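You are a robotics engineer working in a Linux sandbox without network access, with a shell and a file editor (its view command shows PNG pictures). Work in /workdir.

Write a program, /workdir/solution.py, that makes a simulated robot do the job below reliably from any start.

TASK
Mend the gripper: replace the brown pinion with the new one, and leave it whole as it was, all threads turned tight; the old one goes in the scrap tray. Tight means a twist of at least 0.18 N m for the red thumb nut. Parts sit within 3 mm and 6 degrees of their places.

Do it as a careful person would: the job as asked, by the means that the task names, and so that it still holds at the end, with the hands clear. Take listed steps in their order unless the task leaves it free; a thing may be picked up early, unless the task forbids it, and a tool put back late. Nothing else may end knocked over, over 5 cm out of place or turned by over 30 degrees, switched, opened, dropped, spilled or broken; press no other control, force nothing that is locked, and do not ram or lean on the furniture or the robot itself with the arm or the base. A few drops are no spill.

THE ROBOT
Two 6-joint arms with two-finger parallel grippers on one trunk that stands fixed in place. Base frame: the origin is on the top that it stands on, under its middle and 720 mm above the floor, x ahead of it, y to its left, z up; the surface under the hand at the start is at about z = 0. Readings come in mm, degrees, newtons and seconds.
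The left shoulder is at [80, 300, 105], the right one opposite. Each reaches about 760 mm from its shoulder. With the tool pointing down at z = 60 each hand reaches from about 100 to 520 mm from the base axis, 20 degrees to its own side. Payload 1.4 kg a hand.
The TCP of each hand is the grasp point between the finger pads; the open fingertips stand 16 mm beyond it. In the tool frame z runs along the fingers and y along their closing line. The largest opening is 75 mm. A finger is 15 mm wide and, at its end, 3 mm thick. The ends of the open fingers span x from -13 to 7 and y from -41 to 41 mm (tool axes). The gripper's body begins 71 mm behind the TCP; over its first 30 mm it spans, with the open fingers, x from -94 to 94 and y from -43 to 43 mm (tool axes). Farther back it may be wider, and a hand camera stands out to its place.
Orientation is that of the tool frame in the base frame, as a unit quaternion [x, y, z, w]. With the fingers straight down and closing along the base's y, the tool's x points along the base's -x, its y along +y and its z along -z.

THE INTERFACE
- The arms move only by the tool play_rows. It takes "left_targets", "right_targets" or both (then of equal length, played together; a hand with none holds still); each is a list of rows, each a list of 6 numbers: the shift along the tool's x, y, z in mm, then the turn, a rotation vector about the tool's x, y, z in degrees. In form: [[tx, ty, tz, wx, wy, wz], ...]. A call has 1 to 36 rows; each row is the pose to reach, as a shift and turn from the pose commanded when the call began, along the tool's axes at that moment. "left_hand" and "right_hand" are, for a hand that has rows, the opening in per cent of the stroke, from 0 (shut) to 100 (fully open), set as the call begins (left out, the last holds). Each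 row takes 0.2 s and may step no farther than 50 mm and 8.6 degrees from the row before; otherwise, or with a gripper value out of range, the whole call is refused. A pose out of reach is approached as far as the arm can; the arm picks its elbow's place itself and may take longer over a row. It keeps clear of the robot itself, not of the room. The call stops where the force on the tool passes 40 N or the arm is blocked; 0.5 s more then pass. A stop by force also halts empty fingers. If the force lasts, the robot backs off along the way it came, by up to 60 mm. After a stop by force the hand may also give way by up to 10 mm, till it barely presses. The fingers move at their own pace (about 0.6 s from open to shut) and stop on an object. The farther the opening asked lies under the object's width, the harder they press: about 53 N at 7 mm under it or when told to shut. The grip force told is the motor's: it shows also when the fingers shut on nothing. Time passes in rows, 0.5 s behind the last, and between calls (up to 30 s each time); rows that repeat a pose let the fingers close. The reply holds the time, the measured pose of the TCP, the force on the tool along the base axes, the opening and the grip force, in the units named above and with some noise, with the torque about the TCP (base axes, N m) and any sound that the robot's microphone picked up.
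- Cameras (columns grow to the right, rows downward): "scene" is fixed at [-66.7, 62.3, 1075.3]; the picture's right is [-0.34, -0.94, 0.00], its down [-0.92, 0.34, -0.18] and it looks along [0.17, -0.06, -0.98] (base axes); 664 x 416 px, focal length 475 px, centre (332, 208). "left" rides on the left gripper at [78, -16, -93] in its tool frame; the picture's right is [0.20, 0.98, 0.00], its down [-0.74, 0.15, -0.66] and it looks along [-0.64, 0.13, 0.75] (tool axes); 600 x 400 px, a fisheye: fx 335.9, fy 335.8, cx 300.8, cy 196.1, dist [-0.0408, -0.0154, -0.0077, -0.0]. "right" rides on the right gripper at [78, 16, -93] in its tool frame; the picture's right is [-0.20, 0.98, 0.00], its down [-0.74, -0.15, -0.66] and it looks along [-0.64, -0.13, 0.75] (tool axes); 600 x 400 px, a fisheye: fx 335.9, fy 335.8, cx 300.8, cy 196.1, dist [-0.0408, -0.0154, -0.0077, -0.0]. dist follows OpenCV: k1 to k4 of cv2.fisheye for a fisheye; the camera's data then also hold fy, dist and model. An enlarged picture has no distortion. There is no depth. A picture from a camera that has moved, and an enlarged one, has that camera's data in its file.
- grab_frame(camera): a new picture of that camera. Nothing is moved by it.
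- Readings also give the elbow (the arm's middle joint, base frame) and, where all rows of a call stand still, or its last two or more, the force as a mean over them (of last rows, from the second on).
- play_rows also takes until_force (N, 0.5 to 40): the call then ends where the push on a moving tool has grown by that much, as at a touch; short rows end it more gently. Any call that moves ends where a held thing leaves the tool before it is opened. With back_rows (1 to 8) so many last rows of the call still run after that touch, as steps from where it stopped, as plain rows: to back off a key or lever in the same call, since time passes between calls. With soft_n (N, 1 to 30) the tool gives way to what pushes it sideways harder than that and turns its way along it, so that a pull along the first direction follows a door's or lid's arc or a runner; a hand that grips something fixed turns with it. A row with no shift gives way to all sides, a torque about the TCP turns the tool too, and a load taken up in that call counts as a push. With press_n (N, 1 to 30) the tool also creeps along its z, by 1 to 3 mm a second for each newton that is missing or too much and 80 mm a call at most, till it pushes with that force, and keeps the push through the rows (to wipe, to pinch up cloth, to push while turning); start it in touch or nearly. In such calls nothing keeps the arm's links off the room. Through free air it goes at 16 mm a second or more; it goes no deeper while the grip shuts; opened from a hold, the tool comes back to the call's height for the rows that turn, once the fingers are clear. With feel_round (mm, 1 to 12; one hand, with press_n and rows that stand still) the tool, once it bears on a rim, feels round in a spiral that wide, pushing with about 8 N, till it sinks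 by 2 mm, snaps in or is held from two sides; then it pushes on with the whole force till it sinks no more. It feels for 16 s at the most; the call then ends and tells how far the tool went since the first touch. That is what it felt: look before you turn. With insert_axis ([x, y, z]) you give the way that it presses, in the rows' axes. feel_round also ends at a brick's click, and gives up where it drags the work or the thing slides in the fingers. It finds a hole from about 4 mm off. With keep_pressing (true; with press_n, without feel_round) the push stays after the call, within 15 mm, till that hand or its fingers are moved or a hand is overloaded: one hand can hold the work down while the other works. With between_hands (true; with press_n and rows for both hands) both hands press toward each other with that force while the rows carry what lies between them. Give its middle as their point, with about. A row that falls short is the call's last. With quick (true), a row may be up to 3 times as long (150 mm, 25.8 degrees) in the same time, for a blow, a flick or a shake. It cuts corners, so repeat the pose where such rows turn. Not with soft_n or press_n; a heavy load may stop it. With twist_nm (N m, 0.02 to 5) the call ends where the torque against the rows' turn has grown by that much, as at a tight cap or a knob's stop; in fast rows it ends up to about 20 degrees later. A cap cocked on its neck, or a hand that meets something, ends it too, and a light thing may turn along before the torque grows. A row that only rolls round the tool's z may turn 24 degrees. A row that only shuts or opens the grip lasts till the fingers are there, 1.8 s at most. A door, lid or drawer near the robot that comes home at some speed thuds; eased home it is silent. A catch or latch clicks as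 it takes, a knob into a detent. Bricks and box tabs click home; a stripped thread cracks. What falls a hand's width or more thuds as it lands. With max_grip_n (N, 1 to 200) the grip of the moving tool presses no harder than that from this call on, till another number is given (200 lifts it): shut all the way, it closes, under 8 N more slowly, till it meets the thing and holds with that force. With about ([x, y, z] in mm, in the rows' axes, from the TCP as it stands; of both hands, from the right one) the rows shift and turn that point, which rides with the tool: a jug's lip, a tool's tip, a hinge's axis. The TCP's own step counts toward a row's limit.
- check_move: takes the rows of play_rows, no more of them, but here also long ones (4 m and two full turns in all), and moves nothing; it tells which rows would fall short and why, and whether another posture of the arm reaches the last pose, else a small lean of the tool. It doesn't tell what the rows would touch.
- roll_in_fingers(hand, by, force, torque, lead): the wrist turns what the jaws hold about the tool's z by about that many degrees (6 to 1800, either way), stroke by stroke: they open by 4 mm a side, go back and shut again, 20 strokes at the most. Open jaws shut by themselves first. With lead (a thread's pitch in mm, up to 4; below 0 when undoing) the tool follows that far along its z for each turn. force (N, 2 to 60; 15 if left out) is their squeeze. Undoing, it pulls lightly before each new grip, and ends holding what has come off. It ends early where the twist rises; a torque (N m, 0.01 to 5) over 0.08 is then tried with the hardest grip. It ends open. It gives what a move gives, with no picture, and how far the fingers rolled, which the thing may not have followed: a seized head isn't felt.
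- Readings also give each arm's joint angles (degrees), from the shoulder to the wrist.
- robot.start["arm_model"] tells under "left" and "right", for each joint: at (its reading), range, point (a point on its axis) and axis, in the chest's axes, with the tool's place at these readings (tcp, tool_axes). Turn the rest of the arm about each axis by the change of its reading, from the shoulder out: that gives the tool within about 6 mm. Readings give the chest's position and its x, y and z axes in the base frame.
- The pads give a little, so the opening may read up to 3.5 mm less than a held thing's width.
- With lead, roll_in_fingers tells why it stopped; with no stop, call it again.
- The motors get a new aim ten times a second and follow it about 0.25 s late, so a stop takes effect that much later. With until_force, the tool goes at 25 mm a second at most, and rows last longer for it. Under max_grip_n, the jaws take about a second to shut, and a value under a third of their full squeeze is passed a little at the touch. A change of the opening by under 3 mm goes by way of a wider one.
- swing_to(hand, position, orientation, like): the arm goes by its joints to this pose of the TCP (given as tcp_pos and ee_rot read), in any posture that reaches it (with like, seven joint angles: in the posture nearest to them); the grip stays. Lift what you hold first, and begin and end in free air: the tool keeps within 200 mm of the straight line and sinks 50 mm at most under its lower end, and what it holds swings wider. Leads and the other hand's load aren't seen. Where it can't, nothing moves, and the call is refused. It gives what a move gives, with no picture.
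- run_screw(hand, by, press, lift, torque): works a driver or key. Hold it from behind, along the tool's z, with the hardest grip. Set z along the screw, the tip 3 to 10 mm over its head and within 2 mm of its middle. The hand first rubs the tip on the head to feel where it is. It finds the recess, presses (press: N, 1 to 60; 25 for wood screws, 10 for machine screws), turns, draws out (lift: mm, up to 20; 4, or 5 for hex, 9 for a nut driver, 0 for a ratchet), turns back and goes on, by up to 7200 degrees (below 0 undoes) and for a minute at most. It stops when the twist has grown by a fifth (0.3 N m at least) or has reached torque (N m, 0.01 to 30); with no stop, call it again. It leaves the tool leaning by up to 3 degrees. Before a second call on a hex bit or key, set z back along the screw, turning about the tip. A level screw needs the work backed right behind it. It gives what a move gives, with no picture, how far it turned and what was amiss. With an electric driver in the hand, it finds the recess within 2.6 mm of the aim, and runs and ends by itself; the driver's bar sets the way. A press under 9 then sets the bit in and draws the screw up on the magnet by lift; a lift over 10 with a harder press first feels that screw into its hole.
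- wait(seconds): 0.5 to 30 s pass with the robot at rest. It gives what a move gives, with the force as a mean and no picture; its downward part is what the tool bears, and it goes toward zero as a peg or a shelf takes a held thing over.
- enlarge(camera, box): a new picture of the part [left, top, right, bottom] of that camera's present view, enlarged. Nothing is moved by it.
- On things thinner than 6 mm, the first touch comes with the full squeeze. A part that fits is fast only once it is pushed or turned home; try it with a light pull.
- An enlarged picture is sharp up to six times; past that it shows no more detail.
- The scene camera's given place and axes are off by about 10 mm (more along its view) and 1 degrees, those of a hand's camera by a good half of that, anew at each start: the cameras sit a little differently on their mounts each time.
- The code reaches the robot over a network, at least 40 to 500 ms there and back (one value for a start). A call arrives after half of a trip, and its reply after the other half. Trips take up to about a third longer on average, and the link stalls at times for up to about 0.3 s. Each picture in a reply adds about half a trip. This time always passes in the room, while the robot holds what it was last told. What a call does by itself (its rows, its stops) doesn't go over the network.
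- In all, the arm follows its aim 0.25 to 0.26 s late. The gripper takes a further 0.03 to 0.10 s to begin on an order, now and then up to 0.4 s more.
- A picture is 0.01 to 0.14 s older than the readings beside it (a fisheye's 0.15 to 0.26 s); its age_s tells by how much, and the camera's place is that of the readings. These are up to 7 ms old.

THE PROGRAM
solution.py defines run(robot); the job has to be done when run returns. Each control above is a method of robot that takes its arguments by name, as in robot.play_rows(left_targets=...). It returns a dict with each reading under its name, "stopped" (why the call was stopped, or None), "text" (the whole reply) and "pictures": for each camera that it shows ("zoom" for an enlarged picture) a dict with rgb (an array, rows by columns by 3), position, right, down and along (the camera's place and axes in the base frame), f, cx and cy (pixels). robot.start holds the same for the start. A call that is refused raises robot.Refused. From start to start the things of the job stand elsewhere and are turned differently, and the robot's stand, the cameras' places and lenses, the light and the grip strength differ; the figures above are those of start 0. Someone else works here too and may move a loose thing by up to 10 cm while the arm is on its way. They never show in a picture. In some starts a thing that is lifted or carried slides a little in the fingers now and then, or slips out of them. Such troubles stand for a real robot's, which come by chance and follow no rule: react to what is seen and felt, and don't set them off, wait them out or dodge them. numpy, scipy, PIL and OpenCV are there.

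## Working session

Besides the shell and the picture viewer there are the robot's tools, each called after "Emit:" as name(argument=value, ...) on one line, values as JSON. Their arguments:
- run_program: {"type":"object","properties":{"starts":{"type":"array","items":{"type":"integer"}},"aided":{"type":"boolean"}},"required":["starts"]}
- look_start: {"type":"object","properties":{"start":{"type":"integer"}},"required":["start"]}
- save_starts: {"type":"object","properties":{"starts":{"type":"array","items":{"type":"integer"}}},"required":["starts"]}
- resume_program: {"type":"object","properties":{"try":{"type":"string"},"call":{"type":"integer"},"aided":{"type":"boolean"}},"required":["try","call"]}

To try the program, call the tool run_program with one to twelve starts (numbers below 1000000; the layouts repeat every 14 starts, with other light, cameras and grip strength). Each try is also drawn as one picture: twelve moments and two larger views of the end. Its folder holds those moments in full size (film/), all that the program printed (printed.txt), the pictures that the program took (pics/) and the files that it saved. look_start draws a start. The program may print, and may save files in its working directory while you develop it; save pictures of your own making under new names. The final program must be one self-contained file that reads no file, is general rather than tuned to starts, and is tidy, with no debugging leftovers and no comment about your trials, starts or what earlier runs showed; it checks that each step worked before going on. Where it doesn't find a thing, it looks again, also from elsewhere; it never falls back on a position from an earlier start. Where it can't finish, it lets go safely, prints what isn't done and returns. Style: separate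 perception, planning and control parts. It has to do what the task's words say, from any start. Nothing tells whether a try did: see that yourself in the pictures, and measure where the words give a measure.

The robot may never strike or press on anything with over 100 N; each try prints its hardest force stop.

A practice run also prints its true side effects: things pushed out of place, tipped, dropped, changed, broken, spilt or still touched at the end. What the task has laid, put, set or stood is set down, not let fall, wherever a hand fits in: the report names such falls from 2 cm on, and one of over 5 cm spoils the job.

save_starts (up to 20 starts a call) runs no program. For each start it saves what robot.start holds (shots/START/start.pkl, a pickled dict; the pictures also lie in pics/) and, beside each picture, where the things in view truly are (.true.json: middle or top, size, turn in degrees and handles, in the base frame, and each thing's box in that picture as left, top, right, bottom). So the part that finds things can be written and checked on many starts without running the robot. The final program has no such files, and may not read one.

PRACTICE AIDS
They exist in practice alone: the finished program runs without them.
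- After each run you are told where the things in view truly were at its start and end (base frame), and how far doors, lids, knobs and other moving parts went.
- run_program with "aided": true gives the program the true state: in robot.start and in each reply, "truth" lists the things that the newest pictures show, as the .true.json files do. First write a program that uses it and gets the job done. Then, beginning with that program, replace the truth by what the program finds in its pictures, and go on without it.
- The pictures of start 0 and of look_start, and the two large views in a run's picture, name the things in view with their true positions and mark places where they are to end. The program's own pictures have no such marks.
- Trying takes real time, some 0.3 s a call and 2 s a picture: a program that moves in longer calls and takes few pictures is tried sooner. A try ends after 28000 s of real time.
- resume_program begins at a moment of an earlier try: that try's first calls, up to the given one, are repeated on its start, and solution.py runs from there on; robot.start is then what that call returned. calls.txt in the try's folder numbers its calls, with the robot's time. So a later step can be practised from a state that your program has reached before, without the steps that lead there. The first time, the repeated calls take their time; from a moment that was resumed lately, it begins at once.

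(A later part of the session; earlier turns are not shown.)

```bash
cd /workdir && cat src/f_arm.py src/g_planning.py
```

```text
from e_finding import *  # DEV


# =============================================================================
# Control: moving one soft arm
# =============================================================================

class Setback(Exception):
    """A step did not work."""


class OutOfReach(Setback):
    """The hand can't get at a thing in any of the ways tried."""


class Arm:
    """Moves one arm to true poses, making up for the friction that holds each joint short of its aim."""

    FULL_OPENING = 75.0
    STIFFNESS = np.radians([80, 80, 80, 10, 10, 10])    # N m for each degree between a joint and its aim
    SCATTER = 0.15      # degrees by which a joint's resting place varies

    def __init__(self, robot, side):
        self.robot, self.side = robot, side
        self.chain = Chain(robot.start, side)
        self.calibration = Calibration(self.chain, side)
        self.lens = View(robot.start["pictures"][side])
        self.joints, self.play = self.chain.rest.copy(), 0.0
        self._read(robot.start)
        self.aim = self.joints.copy()
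        self.friction = np.array([0.25, 0.5, 0.55, 0.4, 0.35, 0.42])
        self.doubt = np.tile(np.diag([0.4, 0.08]) ** 2, (6, 1, 1))    # per joint: of aim and friction

    # ---- readings

    def _set_joints(self, joints):
        self.play = float(np.clip(self.play + (joints[0] - self.joints[0]) / 0.16, -1, 1))
        self.joints = joints

    def _read(self, reply):
        self.reply = reply
        self.opening = reply[self.side + "_gripper_width"]
        joints = np.array(reply[self.side + "_joint angles"])[self.chain.used]
        read = pose(reply[self.side + "_tcp_pos"], Rotation.from_quat(reply[self.side + "_ee_rot"]).as_rotvec(True))
        weight = np.array([12.0, 12, 12, 20, 20, 20])
        jacobian = self.chain.jacobian(joints) * weight[:, None]
        error = difference(read, self.chain.forward(joints)) * weight
        self._set_joints(joints + np.linalg.solve(jacobian.T @ jacobian + 900 * np.eye(6), jacobian.T @ error))

    @property
    def tool(self):
        return self.calibration.tool(self.joints, self.play)

    @property
    def camera(self):
        return self.tool @ self.calibration.mount()

    @property
    def force(self):
        return np.array(self.reply.get(self.side + "_mean force", self.reply[self.side + "_force"]))

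    @property
    def squeeze(self):
        return self.reply[self.side + "_gripper_force"]

    @property
    def twist(self):
        """The torque against a clockwise turn of the hand, less the last joint's friction."""
        return self.reply[self.side + "_ft_torque"][2] - self.friction[5] * self.STIFFNESS[5]

    def snap(self, points=None):
        """A picture from the hand's camera: whole, or enlarged round the given points."""
        if points is None:
            picture = self.robot.grab_frame(camera=self.side)["pictures"][self.side]
        else:
            pixels = self.lens.project(apply(inverse(self.camera), points))
            middle, half = (pixels.max(0) + pixels.min(0)) / 2, np.maximum(np.ptp(pixels, axis=0) / 2 + 6, 65)
            low = np.clip(middle - half, 0, FISHEYE_SIZE - 130)
            high = np.clip(middle + half, low + 130, FISHEYE_SIZE)
            picture = self.robot.enlarge(camera=self.side, box=[int(v) for v in (*low, *high)])["pictures"]["zoom"]
        view = View(picture)
        joints = self.chain.solve(view.given @ inverse(CAMERA_MOUNT[self.side]), self.joints)
        if joints is not None:
            self._set_joints(joints)
        return view

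    # ---- single calls

    def joints_for(self, target, near=None):
        return self.chain.solve(target, near, self.calibration.tool)

    def can_follow(self, path):
        """How many of these joint readings the robot would reach, one after the other."""
        start = inverse(self.chain.forward(self.aim))
        rows = np.array([six(start @ self.chain.forward(joints)) for joints in path[:36]])
        for last, row in zip(rows, rows[1:]):
            if np.linalg.norm(row[3:] - last[3:]) > 180:    # past half a turn, go on the same way round
                row[3:] -= 360 * unit(row[3:])
        verdict = self.robot.check_move(**{self.side + "_targets": rows.tolist()}).get(self.side + " hand would fall short")
        return int(re.search(r"\d+", verdict)[0]) - 1 if verdict else len(path)

    def _rows_for(self, aims, pace):
        """Rows that lead through the aims, with more put in where a step would be too long."""
        start, rows, last = inverse(self.chain.forward(self.aim)), [], self.aim
        for aim in aims:
            step = difference(self.chain.forward(aim), self.chain.forward(last)) / pace
            count = int(max(np.linalg.norm(step[:3]) / 45, np.linalg.norm(step[3:]) / 8)) + 1
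            rows += [six(start @ self.chain.forward(last + (aim - last) * (i + 1) / count)) for i in range(count)]
            last = aim
        return np.array(rows).tolist()

    def play_aims(self, aims, opening=None, free=True, **options):
        """Play the joint aims as rows; free says that the hand touches nothing."""
        arguments = {self.side + "_targets": self._rows_for(aims, 3 if options.get("quick") else 1), **options}
        if opening is not None:
            arguments[self.side + "_hand"] = float(np.clip(100 * opening / self.FULL_OPENING, 0, 100))
        before = self.joints
        self._read(self.robot.play_rows(**arguments))
        if self.reply["stopped"] or "approached as far as" in self.reply["text"]:
            self.aim = self.joints.copy()
            self.doubt[:, 0, 0], self.doubt[:, 0, 1], self.doubt[:, 1, 0] = 1.0, 0.0, 0.0
            raise Setback(f"the arm stopped ({self.reply['stopped'] or 'out of reach'})")
        turned = self._last_turns([self.aim, *aims], self.joints - before)
        self.aim = np.array(aims[-1], float)
        self.doubt[:, 0, 0] += 0.02 ** 2 + (0.003 * np.abs(self.joints - before).max()) ** 2
        if free:
            self._learn_friction(turned)

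    def _last_turns(self, aims, moved):
        """How far each joint has turned since it last reversed."""
        run, reversed_ = np.zeros(6), np.zeros(6, bool)
        for step in np.diff(aims, axis=0):
            reverses = run * step < 0
            run, reversed_ = np.where(reverses, step, run + step), reversed_ | reverses
        return np.where(reversed_, np.sign(run) * np.maximum(np.abs(run) - 2 * self.friction - 0.2, 0), moved)

    def _learn_friction(self, moved):
        """A joint that has turned rests short of its aim by its friction, which tells of both."""
        for i in np.flatnonzero(np.abs(moved) > 0.15):
            slope = np.array([1.0, -np.sign(moved[i])])
            gain = self.doubt[i] @ slope / (slope @ self.doubt[i] @ slope + self.SCATTER ** 2)
            surprise = self.joints[i] - slope @ (self.aim[i], self.friction[i])
            self.aim[i] += gain[0] * surprise
            self.friction[i] += gain[1] * surprise
            self.doubt[i] -= np.outer(gain, slope @ self.doubt[i])

    def pause(self):
        self.play_aims([self.aim] * 2, free=False)

    def grip(self, opening, force=40, expected=None):
        """Set the opening and wait for the fingers, with the aims back on the joints so that none of them creeps."""
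        self.play_aims([self.joints.copy()] * 4, opening, free=False, max_grip_n=force)
        for _ in range(5):
            before = self.opening
            if abs(before - (expected or opening)) < 1.3:
                break
            self.pause()
            if abs(self.opening - before) < 0.3:
                break

    def shut_on(self, width, force=40):
        """Shut the fingers; whether they hold something of about that width."""
        self.grip(0, force, width)
        return abs(self.opening - width) < 3.5

    # ---- moves

    def leads(self, path):
        """Aims that draw the joints along a path, each ahead of its joint by the friction."""
        aims, lead, last = [], self.aim - self.joints, self.joints
        for joints in path:
            step = joints - last
            lead = lead + (self.friction * np.sign(step) - lead) * np.clip(np.abs(step) / 0.08, 0, 1)
            aims.append(joints + lead)
            last = joints
        return aims

    def follow(self, path, opening=None, free=True, **options):
        """Go along a path of joint readings, one row each."""
        for first in range(0, len(path), 24):
            aims = self.leads(path[first:first + 24])
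            self.play_aims(aims + aims[-1:], opening, free, **options)
            opening = None

    def line(self, target, step=25.0):
        """Joint readings along the straight line to the target."""
        start, path, joints = self.tool, [], self.joints
        change = six(inverse(start) @ target)
        count = int(np.ceil(max(np.linalg.norm(change[:3]) / step, np.linalg.norm(change[3:]) / 6.5, 1)))
        for i in range(1, count + 1):
            joints = self.joints_for(start @ unsix(change * i / count), joints)
            if not self.chain.within_limits(joints, 1.2):
                raise Setback("a pose was out of reach")
            path.append(joints)
        return path

    def move(self, target, step=25.0, **options):
        self.follow(self.line(target, step), **options)

    def swing(self, goal, **options):
        """Go to joint readings, all joints together."""
        if goal is None:
            raise Setback("a pose was out of reach")
        shares = np.linspace(0, 1, 13)
        poses = [self.chain.forward(self.joints + (goal - self.joints) * share) for share in shares]
        steps = np.array([difference(a, b) for a, b in zip(poses, poses[1:])])
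        count = int(np.ceil(12 * max(np.linalg.norm(steps[:, :3], axis=1).max() / 32,
                                     np.linalg.norm(steps[:, 3:], axis=1).max() / 6.5, 0.05)))
        self.follow([self.joints + (goal - self.joints) * (i + 1) / count for i in range(count)], **options)

    def settle(self, target, point=(0, 0, 0), across=0.4, height=0.8, turn=0.6, tries=8):
        """Nudge few joints at a time till a point of the tool is within these bounds of the target."""
        scale = 1 / np.array([across, across, height, turn, turn, turn])
        for attempt in range(tries + 1):
            error = difference(target, self.tool, point) * scale
            if max(np.linalg.norm(error[:2]), abs(error[2]), np.linalg.norm(error[3:])) < 1:
                return True
            if attempt == tries:
                return False
            step = self._best_nudge(self.chain.jacobian(self.joints, point) * scale[:, None], error)
            slack = np.zeros(6)
            slack[0] = 0.16 * (np.sign(step[0]) - self.play) * (step[0] != 0)
            lead = np.sign(step) * np.maximum(self.friction - 0.08, np.sign(step) * (self.aim - self.joints))
            self.play_aims([self.joints + step + slack + lead] * 2)

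    def _best_nudge(self, jacobian, error):
        """The joint steps that promise the least error, given that every joint that turns adds scatter."""
        best, least = np.zeros(6), np.inf
        for choice in range(1, 64):
            turning = np.array([choice >> i & 1 for i in range(6)], bool)
            part = jacobian[:, turning]
            step = np.linalg.solve(part.T @ part + 0.2 * np.eye(turning.sum()), part.T @ error)
            cost = ((error - part @ step) ** 2).sum() + 0.07 ** 2 * (part ** 2).sum() + 0.2 * step @ step
            if cost < least:
                best, least = np.zeros(6), cost
                best[turning] = step
        return best

    def lean_on(self, joints, force):
        """What to add to the aims so that the fingertips push with a force (N, base axes)."""
        return np.degrees(force @ self.chain.jacobian(joints, (0, 0, 11))[:3]) / 1000 / self.STIFFNESS
from f_arm import *  # DEV


# =============================================================================
# Planning: ways, grips and places to put things
# =============================================================================

def between(stops, step):
    """Joint readings from stop to stop, no joint turning by more than step at a time."""
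    path = []
    for first, second in zip(stops, stops[1:]):
        count = int(np.abs(second - first).max() / step) + 1
        path += [first + (second - first) * (i + 1) / count for i in range(count)]
    return path


class Planner:
    MARGIN = 12.0           # kept free round obstacles
    COMFORT = (175, 320)    # distances from the arm's foot at which the hand is free to turn
    LEAN = 42.0             # the most that the hand leans to pick something up

    def __init__(self, arm, site):
        self.arm, self.chain, self.site = arm, arm.chain, site

    def heights(self, without=None):
        """The site's heights with the camera's pole and the arms' feet."""
        layer = self.site.heights(without)
        for centre, radius, height in (((0, 0), 50, 60), ((0, 0), 25, 400),
                                       (self.chain.foot * (1, -1), 65, 400), (self.chain.foot, 70, 5)):
            inside = np.linalg.norm(self.site.grid - centre, axis=2) < radius
            layer[inside] = np.maximum(layer[inside], height)
        return layer

    def obstacles(self, without=None):
        return cv2.dilate(self.heights(without), self.site.disc(self.MARGIN))

    def clearance(self, layer, tool, points):
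        """How far the lowest of these points of the tool stays above the obstacles."""
        placed = apply(tool, points)
        ground = layer[self.site.cells(placed)]
        return float((placed[:, 2] - ground).min(where=ground > 0, initial=100))

    def raised(self, tool, height, radius=np.inf):
        """Joint readings for the tool at another height, drawn in to a radius, leaning out as little as it must."""
        outward = self.chain.outward(tool[:3, 3])
        position = np.r_[self.chain.foot, height] + outward * min(self.chain.radius(tool[:3, 3]), radius)
        for lean in range(0, 70, 5):
            target = pose(position, lean * np.cross(outward, (0, 0, 1))) @ pose(-tool[:3, 3]) @ tool
            joints = self.arm.joints_for(target)
            if self.chain.within_limits(joints, 3):
                return joints
        return None

    def hover(self, tool, gap):
        """Joint readings for the tool backed off along its own axis."""
        backed = tool @ flat(z=-gap)
        return self.raised(backed, backed[2, 3])

    def route(self, goal, opening):
        """Joint readings that lead straight up, across by the lowest way that is clear, and down to the goal's."""
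        arm, held = self.arm, self.site.held
        points = hand_points(opening)
        if held:
            points = np.vstack([points, apply(held.in_hand, held.shape.outline())])
        ends = arm.tool, arm.calibration.tool(goal)
        layer = np.maximum(self.obstacles(), JAW_HEIGHT if distance(*ends) > 40 else 1)
        best, least = [goal], np.inf
        for extra in (0, 10, 20, 35, 50, 70, 95, 125, 160, 200):
            height = min(end[2, 3] for end in ends) + extra
            up, down = (self.raised(end, height) if end[2, 3] < height - 1 else joints
                        for end, joints in zip(ends, (arm.joints, goal)))
            for radius in (np.inf, 240, 180):
                drawn = [self.raised(end, max(height, end[2, 3]), radius) for end in ends
                         if self.chain.radius(end[:3, 3]) > radius]
                stops = [up, *drawn, down]
                if any(joints is None for joints in stops):
                    continue
                rooms = np.array([self.clearance(layer, arm.calibration.tool(joints), points)
                                  for joints in [up] + between(stops, 3)])
                cost = (np.clip(10 - rooms, 0, 60) ** 2).sum() + 0.3 * extra
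                if cost < least:
                    best, least = stops[up is arm.joints:] + [goal] * (down is not goal), cost
                if rooms.min() > 10:
                    return best
        note('   route: least cost %.0f' % least)  # DEV
        return best

    def passable(self, stops):
        """Whether the robot would go through these joint readings without meeting itself."""
        path = between([self.arm.joints, *stops], 22)
        return self.arm.can_follow(path) == len(path)

    def reachable(self, tool, gap, opening):
        """Whether the robot gets there from the hover, with some room to spare toward its own foot."""
        joints, hover = self.arm.joints_for(tool), self.hover(tool, gap)
        nearer = self.arm.joints_for(pose(-5 * self.chain.outward(tool[:3, 3])) @ tool, joints)
        return hover is not None and nearer is not None and self.passable([*self.route(hover, opening), joints, nearer])

    def viewpoint(self, thing, turn, height):
        """Joint readings, heading that far from outward, at which the camera has a thing before it; or None."""
        calibration, (x, y, z) = self.arm.calibration, thing.pose[:3, 3]
        options = []
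        for back in range(-30, 200, 20):
            joints = self.raised(hand_at(x, y, 0, self.chain.bearing((x, y)) + turn) @ flat(back), height)
            if joints is not None:
                seen = unit(apply(inverse(calibration.tool(joints) @ calibration.mount()), (x, y, z + thing.kind.face)))
                options.append((np.hypot(seen[0], seen[1] + 0.17), joints))
        options.sort(key=lambda option: option[0])
        return next((joints for miss, joints in options
                     if miss < 0.4 and self.passable(self.route(joints, self.arm.opening))), None)

    def choose(self, options, gap, without=None, tightest=np.inf):
        """Of (cost, tool pose, opening, label) options, the label of the best that the hand can take, or None.

        The hand's body may come into the margin round obstacles by as much as tightest.
        """
        layer, ranked = self.obstacles(without), []
        points = hand_points(40)[hand_points(40)[:, 2] < -30]
        for cost, tool, opening, label in options:
            crowding = max(5 - self.clearance(layer, tool, points), 0)
            joints = self.arm.joints_for(tool) if crowding < tightest else None
            if self.chain.within_limits(joints, 4):
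                ranked.append((cost + crowding + (abs(joints[5]) / 60) ** 2, tool, opening, label))
        ranked.sort(key=lambda option: option[0])
        ranked = ranked[:12] + ranked[12::len(ranked) // 30 + 1]
        return next((label for _, tool, opening, label in ranked if self.reachable(tool, gap, opening)), None)

    def grips_for(self, part):
        """(cost, grip, width) for the ways in which the fingers can take a loose part as it lies.

        The cheapest are those after which the part can be stood upright.
        """
        kind = part.kind
        near = sum((shape for shape in self.site.standing(part)
                    if np.linalg.norm(shape.corners[:, :2] - part.pose[:2, 3], axis=1).min() < 130), Shape())
        fingers, options = {}, []
        for turn in kind.turns:
            for rank, (pinch, width) in enumerate(kind.other_grips):
                pinch = flat(yaw=turn) @ pinch
                lean, slant = tilt_of(part.pose @ pinch @ DOWN), tilt_of(pinch @ DOWN)
                if lean > self.LEAN:
                    continue
                if width not in fingers:
                    fingers[width] = [finger_shape(width + gap).outline(4) for gap in (3, min(kind.spare, 10))]
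                for back in (0, 2, 4):
                    grip = pinch @ flat(z=-back)
                    points = apply(grip, np.vstack(fingers[width]))
                    placed = apply(part.pose, points)
                    if (self.clears_bench(part.pose @ grip, width + 10) and not kind.shape.contains(points, -0.3).any()
                            and not near.contains(placed, 0.5).any()):
                        righting = 0 if part is self.site.old else 0.4 * slant + 2 * max(slant - self.LEAN, 0)
                        options.append((righting + 0.3 * lean + 1.5 * back + 12 * rank / len(kind.other_grips), grip, width))
                        break
        return sorted(options, key=lambda option: option[0])[:250]

    @staticmethod
    def clears_bench(tool, opening):
        points = hand_points(opening)
        return bool((apply(tool, points)[:, 2] > np.where(points[:, 2] > -60, 0.8, 7)).all())

    def stance(self, part):
        """The pose at the origin in which the held part can be set down: upright, or as nearly as the hand can lean."""
        grip = inverse(part.in_hand)
        slant, axis = tilt_of(grip @ DOWN), unit(np.cross(-grip[:3, 2], (0, 0, 1)))
        for tilt in np.arange(0, slant + 3, 3):
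            stance = pose(turn=axis * tilt)
            stance[2, 3] = -apply(stance, part.shape.corners)[:, 2].min()
            if slant - tilt <= self.LEAN + 8 and self.clears_bench(stance @ grip, part.width + 10):
                break
        return stance

    def parking(self, part, avoid=(), shared=False):
        """A level pose on bare bench near the gripper, where the held part is easy to set down and to take up again.

        With shared, the other hand has to reach it too.
        """
        site, opening, stance = self.site, part.width + 16, self.stance(part)
        grip, outline = stance @ inverse(part.in_hand), apply(stance, part.shape.outline(30))
        layer, points = self.obstacles(part), hand_points(opening)
        room = cv2.distanceTransform((self.heights(part) == 0).astype(np.uint8), cv2.DIST_L2, 5) * site.CELL
        spots = site.grid[::3, ::3].reshape(-1, 2)
        radii = np.linalg.norm(spots - self.chain.foot, axis=1)
        if shared:
            handy = np.maximum(radii, np.linalg.norm(spots - self.chain.foot * (1, -1), axis=1)) < self.COMFORT[1] + 60
        else:
            handy = radii < self.COMFORT[1]
        spots = spots[handy & (radii > self.COMFORT[0]) & (room[site.cells(spots)] > 25)]
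        later = heading_of(part.grip) - heading_of(grip) if len(part.kind.turns) == 1 else 0
        options, feasible = [], {}
        for spot in spots:
            bearing, band = self.chain.bearing(spot), self.chain.radius(spot) // 15
            if abs(bearing) > 115 or any(np.linalg.norm(spot - other[:2, 3]) < 60 for other in avoid):
                continue
            way = np.linspace(site.body.pose[:2, 3], spot, 12)[3:]     # best not carried over other things
            crossing = sum(max(part.kind.radius + other.kind.radius - np.linalg.norm(way - other.pose[:2, 3], axis=1).min(), 0)
                           for other in (site.tray, *site.parts) if other.pose is not None)
            for turn in (0, 40, -40, 70, -70, 90, -90, 110, -110):
                place = flat(*spot, 0, bearing + turn - heading_of(grip))
                if (band, turn) not in feasible:
                    feasible[band, turn] = self.chain.within_limits(self.arm.joints_for(place @ grip), 6)
                if feasible[band, turn]:
                    cost = (distance(place, site.body.pose) + 2 * crossing + 0.25 * abs(turn)
                            + 10 * max(abs(wrap(turn + later)) - 95, 0)
                            + 6 * max(50 - room[site.cells(apply(place, outline))].min(), 0)
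                            + 10 * max(15 - self.clearance(layer, place @ grip, points), 0))
                    options.append((cost, place))
        options.sort(key=lambda option: option[0])
        for cost, place in options[:200:4]:
            if self.chain.within_limits(self.arm.joints_for(place @ grip), 5) and self.reachable(place @ grip, 35, opening):
                note('   parking', part.name, place[:2, 3], 'yaw %.0f cost %.0f stance %.0f lean %.0f' % (yaw_of(place), cost, tilt_of(stance), tilt_of(grip @ DOWN)))  # DEV
                return place
        raise Setback(f"there is no room to put the {part.name} down")

    def sweep_of(self, axis, height, push):
        """The headings between which the hand, now over a nut, can turn round it at that height with a push (N)."""
        arm = self.arm
        bearing = self.chain.bearing(axis)
        start = bearing + wrap(heading_of(arm.tool) - bearing)
        x, y, _ = axis - 4 * self.chain.outward(axis)
        ends = []
        for way in (-1, 1):
            path, joints = [], arm.joints
            for heading in start + way * np.arange(0, 250, 8):
                joints = arm.joints_for(hand_at(x, y, height, heading), joints)
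                if not self.chain.within_limits(joints, 6):
                    break
                path.append(joints)
            pushing = [joints + arm.lean_on(joints, push) for joints in path]
            count = min(arm.can_follow(path), arm.can_follow(pushing)) if path else 0
            ends.append(start + way * 8 * max(count - 1, 0))
        return ends

    def better_place(self):
        """Where to shift the gripper, at most 40 mm, if a nut is too near the arm's foot or too far; else None."""
        body = self.site.body.pose

        def awkwardness(placed):
            radii = [self.chain.radius((placed @ nut.seat)[:3, 3]) for nut in self.site.nuts]
            return max(145 - min(radii), max(radii) - 380, 0)

        if awkwardness(body) < 8:
            return None
        room = cv2.distanceTransform((self.heights(self.site.body) == 0).astype(np.uint8), cv2.DIST_L2, 5)
        outline = self.site.body.shape.outline(30)
        places = [flat(x, y) @ body for radius in range(10, 41, 5) for x, y in circle(radius)]
        return min(places, key=lambda place: 3 * awkwardness(place) + distance(place, body)
                   + 4 * max(15 - self.site.CELL * room[self.site.cells(apply(place, outline))].min(), 0))
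```

```bash
cd /workdir && cat src/h_looking.py src/j_screwing.py
```

```text
from g_planning import *  # DEV
from harness import trace  # DEV


# =============================================================================
# Control: looking with the hand's camera
# =============================================================================

class Eye:
    """Takes the pictures and keeps the site up to date with what they show."""

    GOOD, SURE = 0.52, 0.68     # scores: the least of a shape that is truly there, and one that no wrong fit gets
    HIGH_UP, OTHER_WAY = (-30.0, 100, 84, 62, 90), (-20.0, 95, 80, 118, -90)     # all joints but the first

    def __init__(self, arm, site):
        self.arm, self.site = arm, site

    def whole(self):
        arm = self.arm
        return Sight(arm.snap(), arm.calibration, arm.joints, arm.play, arm.opening)

    def sweep(self, stance=HIGH_UP, bearings=(0, 35, -35, -70, -105, -140)):
        """Look down on the bench from high up, all round the arm's foot."""
        arm, sights = self.arm, []
        for bearing in bearings:
            arm.swing(np.array([bearing, *stance], float))
            sights.append(self.whole())
            trace(self, sights[-1].view, 'sweep', sight=sights[-1])  # DEV
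        return sights

    def screen(self, without=None):
        """All that may hide a thing, in the camera's frame."""
        arm, held = self.arm, self.site.held
        shape = hand_shape(arm.opening)
        if held not in (None, without):
            shape = shape + held.shape.placed(held.in_hand)
        shape = shape.placed(arm.tool)
        for other in self.site.standing(without):
            if np.linalg.norm(other.corners.mean(0)[:2] - arm.tool[:2, 3]) < 160:
                shape = shape + other
        return shape.placed(inverse(arm.camera))

    def check_fingers(self, opening):
        """Learn where the camera sits on the hand; False if the fingers don't show clearly."""
        arm = self.arm
        arm.grip(opening)
        arm.pause()
        fingers = finger_shape(arm.opening)
        view = arm.snap(apply(arm.tool, fingers.corners[fingers.corners[:, 2] > -30] * (1, 1.2, 1) + (8, 0, 0)))
        placed = inverse(arm.calibration.mount())
        fit = max((fit_shape(view, fingers, placed @ flat(x, y, z), spread=(9, 9, 9, 0.7, 0.7, 0.7),
                             reaches=(30, 20, 14, 10, 7, 5, 3, 2, 2))
                   for x in (-8, 0, 8) for y in (-8, 0, 8) for z in (-6, 6)), key=lambda fit: fit.score)
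        trace(self, view, 'fingers', [(fingers, fit)])  # DEV
        if fit.score > 0.75:
            arm.calibration.learn_fingers(fit)
        return fit.score > 0.75

    def traces(self, part, view):
        arm = self.arm
        return Traces(self.site, part, view, arm.camera, hand_shape(arm.opening).placed(inverse(arm.calibration.mount())))

    def fit_anyhow(self, part, screen):
        """Fit a loose part that may have tumbled, in the last picture; None if it leaves no trace there."""
        site, traces, to_camera = self.site, self.traces(part, self.view), inverse(self.arm.camera)
        place, guesses = traces.place(part.pose, 60), []
        if place is not None:
            for ground in (0, 20, 45) if distance(place, site.body.pose) < 110 else (0, 15):
                guesses += traces.guesses(apply(to_camera @ place, (0, 0, ground + part.kind.middle[2])))
        if distance(part.pose, site.body.pose) < 50 + abs(part.seat[0, 3]):
            guesses += [placed for height in np.arange(0, part.kind.catches[0] + 8, 6) for placed in search_shape(
                self.view, part.shape, to_camera @ site.body.pose @ flat(z=height) @ part.seat, screen, 15, (-10, 0, 10), 2)]
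        return traces.fit(guesses, screen) if guesses else None

    def close_look(self, thing, span=14.0, again=False):
        """Measure a thing that is about where it is thought to be; False if it isn't there."""
        arm, site, kind, shape = self.arm, self.site, thing.kind, self.site.shape_of(thing)
        corners = apply(thing.pose, shape.corners)
        self.view = view = arm.snap(np.vstack([corners + (x, y, 0) for x, y in circle(span, count=4)]))
        screen = self.screen(thing)
        turns = (0, 15, 30) if kind is NUT else (-10, -5, 0, 5, 10)
        fit = identify(view, kind, shape, inverse(arm.camera) @ thing.pose, screen, span, turns, (8, 8, 5, 2, 2, 8))
        trace(self, view, 'close ' + thing.name, [(shape, fit)], thing.pose)  # DEV
        if thing.seat is None:
            merit = fit.score * min(fit.count / 30, 1)
        else:
            merit = merit_of(view, kind, fit, screen)
            other = self.fit_anyhow(thing, screen) if merit < self.SURE else None
            if other is not None and merit_of(view, kind, other, screen) > merit + 0.03:
                fit, merit = other, merit_of(view, kind, other, screen)
                trace(self, view, 'anyhow ' + thing.name, [(shape, fit)], thing.pose)  # DEV
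        note('   merit %.2f colour %.2f' % (merit, colour_share(view, kind, fit.placed, screen)))  # DEV
        if merit < self.GOOD:
            return False
        thing.pose = kind.nearest(self.grounded(thing, fit, screen, again), thing.pose)
        if thing is site.body and site.home is None:
            site.home = thing.pose
        return True

    def grounded(self, thing, fit, screen, again):
        """The pose of a fitted thing, made surer by what it rests on; one that stands level also tells the arm's errors."""
        arm, site, shape = self.arm, self.site, self.site.shape_of(thing)
        seen, level = arm.camera @ fit.placed, None
        floor = TRAY_FLOOR if thing.seat is not None and site.in_tray(seen[:3, 3]) else 0
        if tilt_of(seen) < 10 and (floor or thing is site.tray):
            level = flat(z=floor) @ levelled(seen)
        elif thing is site.body or (tilt_of(seen) < 10 and seen[2, 3] < 22):
            level = arm.calibration.learn_thing(arm.joints, arm.play, fit, 1 if thing is site.body else 5, again)
        if level is not None:
            spread = (5, 5, 1, 0.3, 0.3, 5)
            return arm.camera @ fit_shape(self.view, shape, fit.placed, screen, spread, inverse(arm.camera) @ level, (2, 2)).placed
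        gap, sight = apply(seen, shape.corners)[:, 2].min() - floor, seen[:3, 3] - arm.camera[:3, 3]
        return pose(-sight * gap / sight[2]) @ seen if gap < 5 else seen

    def measure_fitted(self, part):
        """Measure, in the last picture, how a part sits in the gripper; False if it isn't there."""
        body = inverse(self.arm.camera) @ self.site.body.pose
        screen = self.screen(part)
        if part.kind is NUT:
            for slack in (0.15, 0.7):
                fit = max((fit_shape(self.view, part.shape, body @ part.seat @ flat(0, 0, rise, turn), screen,
                                     (slack, slack, 2, 2 * slack, 2 * slack, 15), reaches=(5, 3.5, 2.5, 2))
                           for rise in np.arange(0, 8, 1.2) for turn in (0, 15, 30)), key=lambda fit: fit.score)
                if fit.score > self.GOOD + 0.1:
                    break
        else:
            fit = locate_shape(self.view, part.shape, body @ part.fitted, screen, 3, (0,), (2, 2, 3, 2, 2, 8))
            off = six(inverse(body @ part.seat) @ fit.placed)
            if abs(off[2]) < 1.8 and np.abs(off[3:5]).max() < 3.5:     # it is down, which tells its depth better than the picture
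                fit = fit_shape(self.view, part.shape, fit.placed, screen, (3, 3, 0.15, 0.4, 0.4, 8),
                                body @ part.seat @ flat(*off[:2], 0, off[5]), (2, 2))
        trace(self, self.view, 'fitted ' + part.name, [(part.shape, fit)], self.site.body.pose @ part.seat)  # DEV
        if fit.score < self.GOOD:
            return False
        part.fitted = inverse(body) @ fit.placed
        return True

    def measure_held(self, part, fresh=True):
        """Measure how a part sits in the fingers; False if it doesn't show there."""
        arm = self.arm
        if fresh:
            self.view = arm.snap(apply(arm.tool @ part.in_hand, part.shape.corners * 1.2))
        mount = arm.calibration.mount()
        screen = hand_shape(arm.opening + 1).placed(inverse(mount))
        turns = (-15, 0, 15) if part.kind is NUT else (-5, 0, 5)
        fit = locate_shape(self.view, part.shape, inverse(mount) @ part.in_hand, screen, 5, turns, (3, 3, 3, 3, 3, 6))
        trace(self, self.view, 'held ' + part.name, [(part.shape, fit)], arm.tool @ part.in_hand)  # DEV
        if fit.score < self.GOOD + 0.05:    # it may have slid or swung
            guesses = [inverse(mount) @ pose((0, 0, PAD + sunk), (0, swung, 0)) @ flat(z=-PAD) @ part.in_hand
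                       for sunk in (0, 4) for swung in (0, 10, -10, 22, -22)]
            fits = [locate_shape(self.view, part.shape, guess, screen, 5, turns, (3, 3, 3, 3, 3, 6)) for guess in guesses]
            traces = self.traces(part, self.view)
            fits.append(traces.fit(traces.guesses(apply(guesses[0], part.kind.middle)), screen))
            fit = max([fit] + [other for other in fits if self.between_pads(part, mount @ other.placed)],
                      key=lambda other: other.score * min(other.count / 40, 1))
            trace(self, self.view, 'slid ' + part.name, [(part.shape, fit)], arm.tool @ part.in_hand)  # DEV
        if fit.score >= self.GOOD:
            part.in_hand = part.kind.nearest(mount @ fit.placed, part.in_hand)
        return fit.score >= self.GOOD

    def between_pads(self, part, in_hand):
        """Whether a part in this pose would be held by both fingertips."""
        points = apply(in_hand, part.kind.filling)
        return all((np.linalg.norm(points - (0, side * self.arm.opening / 2, PAD - 3), axis=1) < 11).any() for side in (1, -1))

    def track_body(self, without=None, fresh=True):
        """Bring the gripper's pose up to date from what shows of it; False if that isn't where it was."""
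        arm, body, shape = self.arm, self.site.body, self.site.assembly(without)
        if fresh:
            points = apply(body.pose, shape.corners[shape.corners[:, 2] > 20])
            held = self.site.held
            self.view = arm.snap(np.vstack([points, apply(arm.tool @ held.in_hand, held.shape.corners)]) if held else points)
        screen = self.screen(body)
        if without is not None and without.fitted is not None:
            screen = screen + without.shape.placed(inverse(arm.camera) @ body.pose @ without.fitted)
        for span, turns, least in ((4, (-2, 0, 2), self.GOOD - 0.07), (16, range(-15, 16, 3), self.GOOD)):
            fit = locate_shape(self.view, shape, inverse(arm.camera) @ body.pose, screen, span, turns, (2, 2, 1, 0.4, 0.4, 2))
            trace(self, self.view, 'track', [(shape, fit)], body.pose)  # DEV
            if fit.score >= least and fit.count >= 40:
                body.pose = arm.camera @ fit.placed
                return True
        return False
from i_handling import *  # DEV


# =============================================================================
# Control: the thumb nuts
# =============================================================================

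class Screwer:
    """Turns a nut by strokes of the whole hand round the nut's axis."""

    THREAD = 6.0        # the nut is free this high over its seat; it rises by 1 mm a turn
    LOWEST = 92.4       # height of the tool at which the fingertips clear the jaws
    OPENING = 38.0
    LIGHT, FIRM = 3.0, 27.0     # N on the nut: to keep it on its thread, and the gripper from turning along
    SLANT = 0.3         # of the firm push, so that it aims between the gripper's feet
    TIGHT = 0.31        # N m as read, of which up to 0.1 is the joints' friction

    def __init__(self, handler, nut):
        self.handler, self.nut = handler, nut
        self.arm, self.eye, self.site = handler.arm, handler.eye, handler.site
        self.low = self.high = None     # the headings between which the hand can turn
        self.rise = 0.0                 # of the nut over its seat
        self.offset = np.eye(4)         # of the hand from the nut's axis, while it holds the nut off centre

    @property
    def axis(self):
        return (self.site.body.pose @ self.nut.seat)[:3, 3]

    @property
    def heading(self):
        bearing = self.arm.chain.bearing(self.axis)
        return bearing + wrap(heading_of(self.arm.tool) - bearing)

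    @property
    def push(self):
        return self.FIRM * (self.site.body.pose[:3, :3] @ (-self.SLANT * np.sign(self.nut.seat[0, 3]), 0, -1))

    def tool_at(self, heading, lift=0.0):
        x, y, z = self.axis
        z += max(self.LOWEST - COVER_TOP, NUT.grips[0][2, 3] + self.rise)
        return hand_at(x, y, z + lift, heading) @ self.offset

    def set_rise(self, rise):
        self.rise = float(np.clip(rise, 0, self.THREAD))
        self.nut.fitted = flat(z=self.rise) @ self.nut.seat

    def measure(self):
        """See where the gripper stands, and how high the nut over its seat."""
        if not (self.eye.track_body(self.nut) and self.eye.measure_fitted(self.nut)):
            raise Setback("the nut doesn't show on its stud")
        return self.nut.fitted[2, 3] - COVER_TOP

    def find_sweep(self):
        self.low, self.high = self.handler.planner.sweep_of(self.axis, self.LOWEST, self.push)
        note('   sweep', self.low, self.high, 'bearing %.0f' % self.arm.chain.bearing(self.axis))  # DEV
        if self.high - self.low < NUT.period:
            raise Setback("the hand has no room to turn the nut")

    def surround(self):
        """Bring the open fingers down round the nut."""
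        self.handler.approach_seat(self.nut)
        self.set_rise(self.measure())
        self.find_sweep()
        self.arm.move(self.tool_at(self.heading, 12), 10)
        self.arm.move(self.tool_at(self.heading), 4)

    def arc(self, angle, step, lift=0.0):
        """Joint readings for a turn of the hand round the nut."""
        path, start = [self.arm.joints], self.heading
        count = int(abs(angle) / step) + 1
        for share in np.arange(1, count + 1) / count:
            path.append(self.arm.joints_for(self.tool_at(start + angle * share, lift * share), path[-1]))
            if path[-1] is None:
                raise Setback("a pose was out of reach")
        return path[1:]

    def take_hold(self, heading, force=30, look=False):
        """Open, go round to a heading and grip the nut again."""
        arm = self.arm
        if arm.opening < self.OPENING - 3:
            arm.grip(self.OPENING)
        self.offset = np.eye(4)
        if look:
            self.eye.track_body(self.nut)
        arm.follow(self.arc(heading - self.heading, 14), quick=True)
        note('   hold', difference(self.tool_at(self.heading), arm.tool))  # DEV
        arm.settle(self.tool_at(self.heading), across=1.0, height=1.2, turn=1.0, tries=2)
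        if not arm.shut_on(NUT.width, force):
            raise Setback("the fingers missed the nut")

    def stroke(self, angle):
        """Turn the held nut anticlockwise by an angle."""
        arm = self.arm
        path = self.arc(angle, 12, np.clip(self.rise + angle / 360, 0, self.THREAD) - self.rise)
        aims = [aim + arm.lean_on(joints, np.array([0, 0, -self.LIGHT])) for joints, aim in zip(path, arm.leads(path))]
        arm.play_aims(aims + aims[-1:], free=False, quick=True)
        self.set_rise(self.rise + angle / 360)
        note('   stroke %.0f rise %.2f' % (angle, self.rise), difference(self.tool_at(self.heading), arm.tool), 'w %.1f tw %.2f' % (arm.opening, arm.twist), 't', arm.reply['time'], tstr(arm.robot.truth))  # DEV

    def run(self, turns):
        """Turn the nut anticlockwise, in strokes of whole lobes, and keep hold of it."""
        lobes, most = round(abs(turns) * 360 / NUT.period), int((self.high - self.low) / NUT.period)
        count = int(np.ceil(lobes / most))
        for number in range(count):
            angle = np.sign(turns) * NUT.period * ((lobes + number) // count)
            self.take_hold((self.low + self.high - angle) / 2, look=number % 3 == 2)
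            self.stroke(angle)

    def press_round(self, steps):
        """Turn the held nut in steps while pressing the gripper onto the bench over its feet; yields each twist."""
        arm = self.arm
        start, joints, turned = arm.tool, arm.joints, 0.0
        for number, step in enumerate(steps):
            turned, last = turned + step, joints
            joints = arm.joints_for(pose(start[:3, 3]) @ flat(yaw=turned) @ pose(-start[:3, 3]) @ start, last)
            if joints is None:
                raise Setback("a pose was out of reach")
            lead = arm.friction * np.clip((joints - last) / 0.1, -1, 1)
            press = arm.lean_on(joints, self.push)
            if number == 0:
                arm.play_aims([last + press * share for share in (0.25, 0.5, 0.75, 1)], free=False)
            arm.play_aims([joints + lead + press] * 2, free=False)
            note('   press %.0f twist %.2f j6 lead %.2f' % (turned, arm.twist, arm.aim[5] - arm.joints[5]), arm.force, arm.reply[arm.side + '_ft_torque'], difference(start, arm.tool)[:5], tstr(arm.robot.truth))  # DEV
            yield arm.twist

    def ease_off(self):
        arm = self.arm
        arm.play_aims([arm.aim + (arm.joints - arm.aim) * share for share in (0.3, 0.6, 0.85, 1)], free=False)

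    # ---- off

    def unscrew(self):
        """Run the nut off its stud and lift it."""
        self.surround()
        if self.rise < 3.5:
            self.set_rise(0)
            self.take_hold(max(self.low, self.heading - 20), 60)
            list(self.press_round([15, 15, 15]))
            self.ease_off()
            self.set_rise(45 / 360)
        self.run(self.THREAD - self.rise + 0.2)
        for _ in range(8):
            if self.comes_off():
                return
            self.run(0.6)
        raise Setback("the nut doesn't come off")

    def comes_off(self):
        """Lift the nut a little, and further only if the gripper stays behind."""
        arm, nut, body = self.arm, self.nut, self.site.body
        start, before = arm.tool, body.pose
        self.handler.take(nut)
        for lift in (4, 6, 8):
            if arm.tool[2, 3] - start[2, 3] < 3:
                arm.move(pose((0, 0, lift)) @ start, 1.5, free=False)
        lifted = arm.tool[2, 3] - start[2, 3]
        stays = self.eye.track_body() and self.axis[2] - (before @ nut.seat)[2, 3] < 1.5
        note('   lifted %.1f' % lifted, stays, tstr(arm.robot.truth))  # DEV
        if not stays or lifted < 2.5:
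            arm.move(start, 1.5, free=False)
            body.pose, nut.in_hand = before, None
            self.set_rise(self.THREAD)
            return False
        arm.move(pose((0, 0, 14)) @ start, 4)
        self.handler.check_held(nut)
        return True

    # ---- on

    def start(self):
        """Set the held nut on its stud and screw it on."""
        nut = self.nut
        turn = yaw_of(inverse(nut.seat) @ self.handler.choose_grip(nut) @ nut.in_hand)
        self.handler.lower_into(nut, flat(z=self.THREAD) @ nut.seat @ flat(yaw=turn))
        nut.in_hand = None
        self.set_rise(self.THREAD)
        self.find_sweep()
        self.offset = inverse(self.tool_at(self.heading)) @ self.arm.tool
        self.stroke(self.low - self.heading)
        self.screw_down(0.8)

    def resume(self):
        """Go on with a nut that is on its stud, at a height that is only seen."""
        self.surround()
        self.screw_down(2.5)

    def screw_down(self, sure):
        """Run the nut down to where it is sure to be free still, and turn it tight; if it won't seat, take it off."""
        if self.rise > sure + 0.2:
            self.run(sure - self.rise)
        tight = self.tighten()
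        self.arm.grip(self.OPENING + 4)
        self.handler.rise(self.LOWEST + 25, 5)
        self.handler.approach_seat(self.nut)
        self.nut.done = tight and self.measure() < 2.5
        if not self.nut.done:
            self.unscrew()

    def tighten(self):
        """Turn on step by step till the twist is reached, or stays high for long; whether that came about."""
        spare = max(self.high - self.low - 170, 0)
        first, last = self.high - 0.3 * spare, self.low + 0.7 * spare
        for _ in range(int(1700 / (first - last)) + 1):
            self.take_hold(first, 60, look=True)
            twists = [0.0] * 8

            def steps():
                while self.heading > last + 5:
                    yield -3.5 if max(twists[-2:]) > 0.13 or len(twists) < 10 else -12

            for twist in self.press_round(steps()):
                twists.append(twist)
                if (np.mean(twists[-3:]) >= self.TIGHT or min(twists[-2:]) > self.TIGHT + 0.02
                        or min(twists[-8:]) > 0.2):
                    self.ease_off()
                    self.set_rise(0)
                    return True
            self.ease_off()
            self.set_rise(self.rise - (first - last) / 360)
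        return False
```

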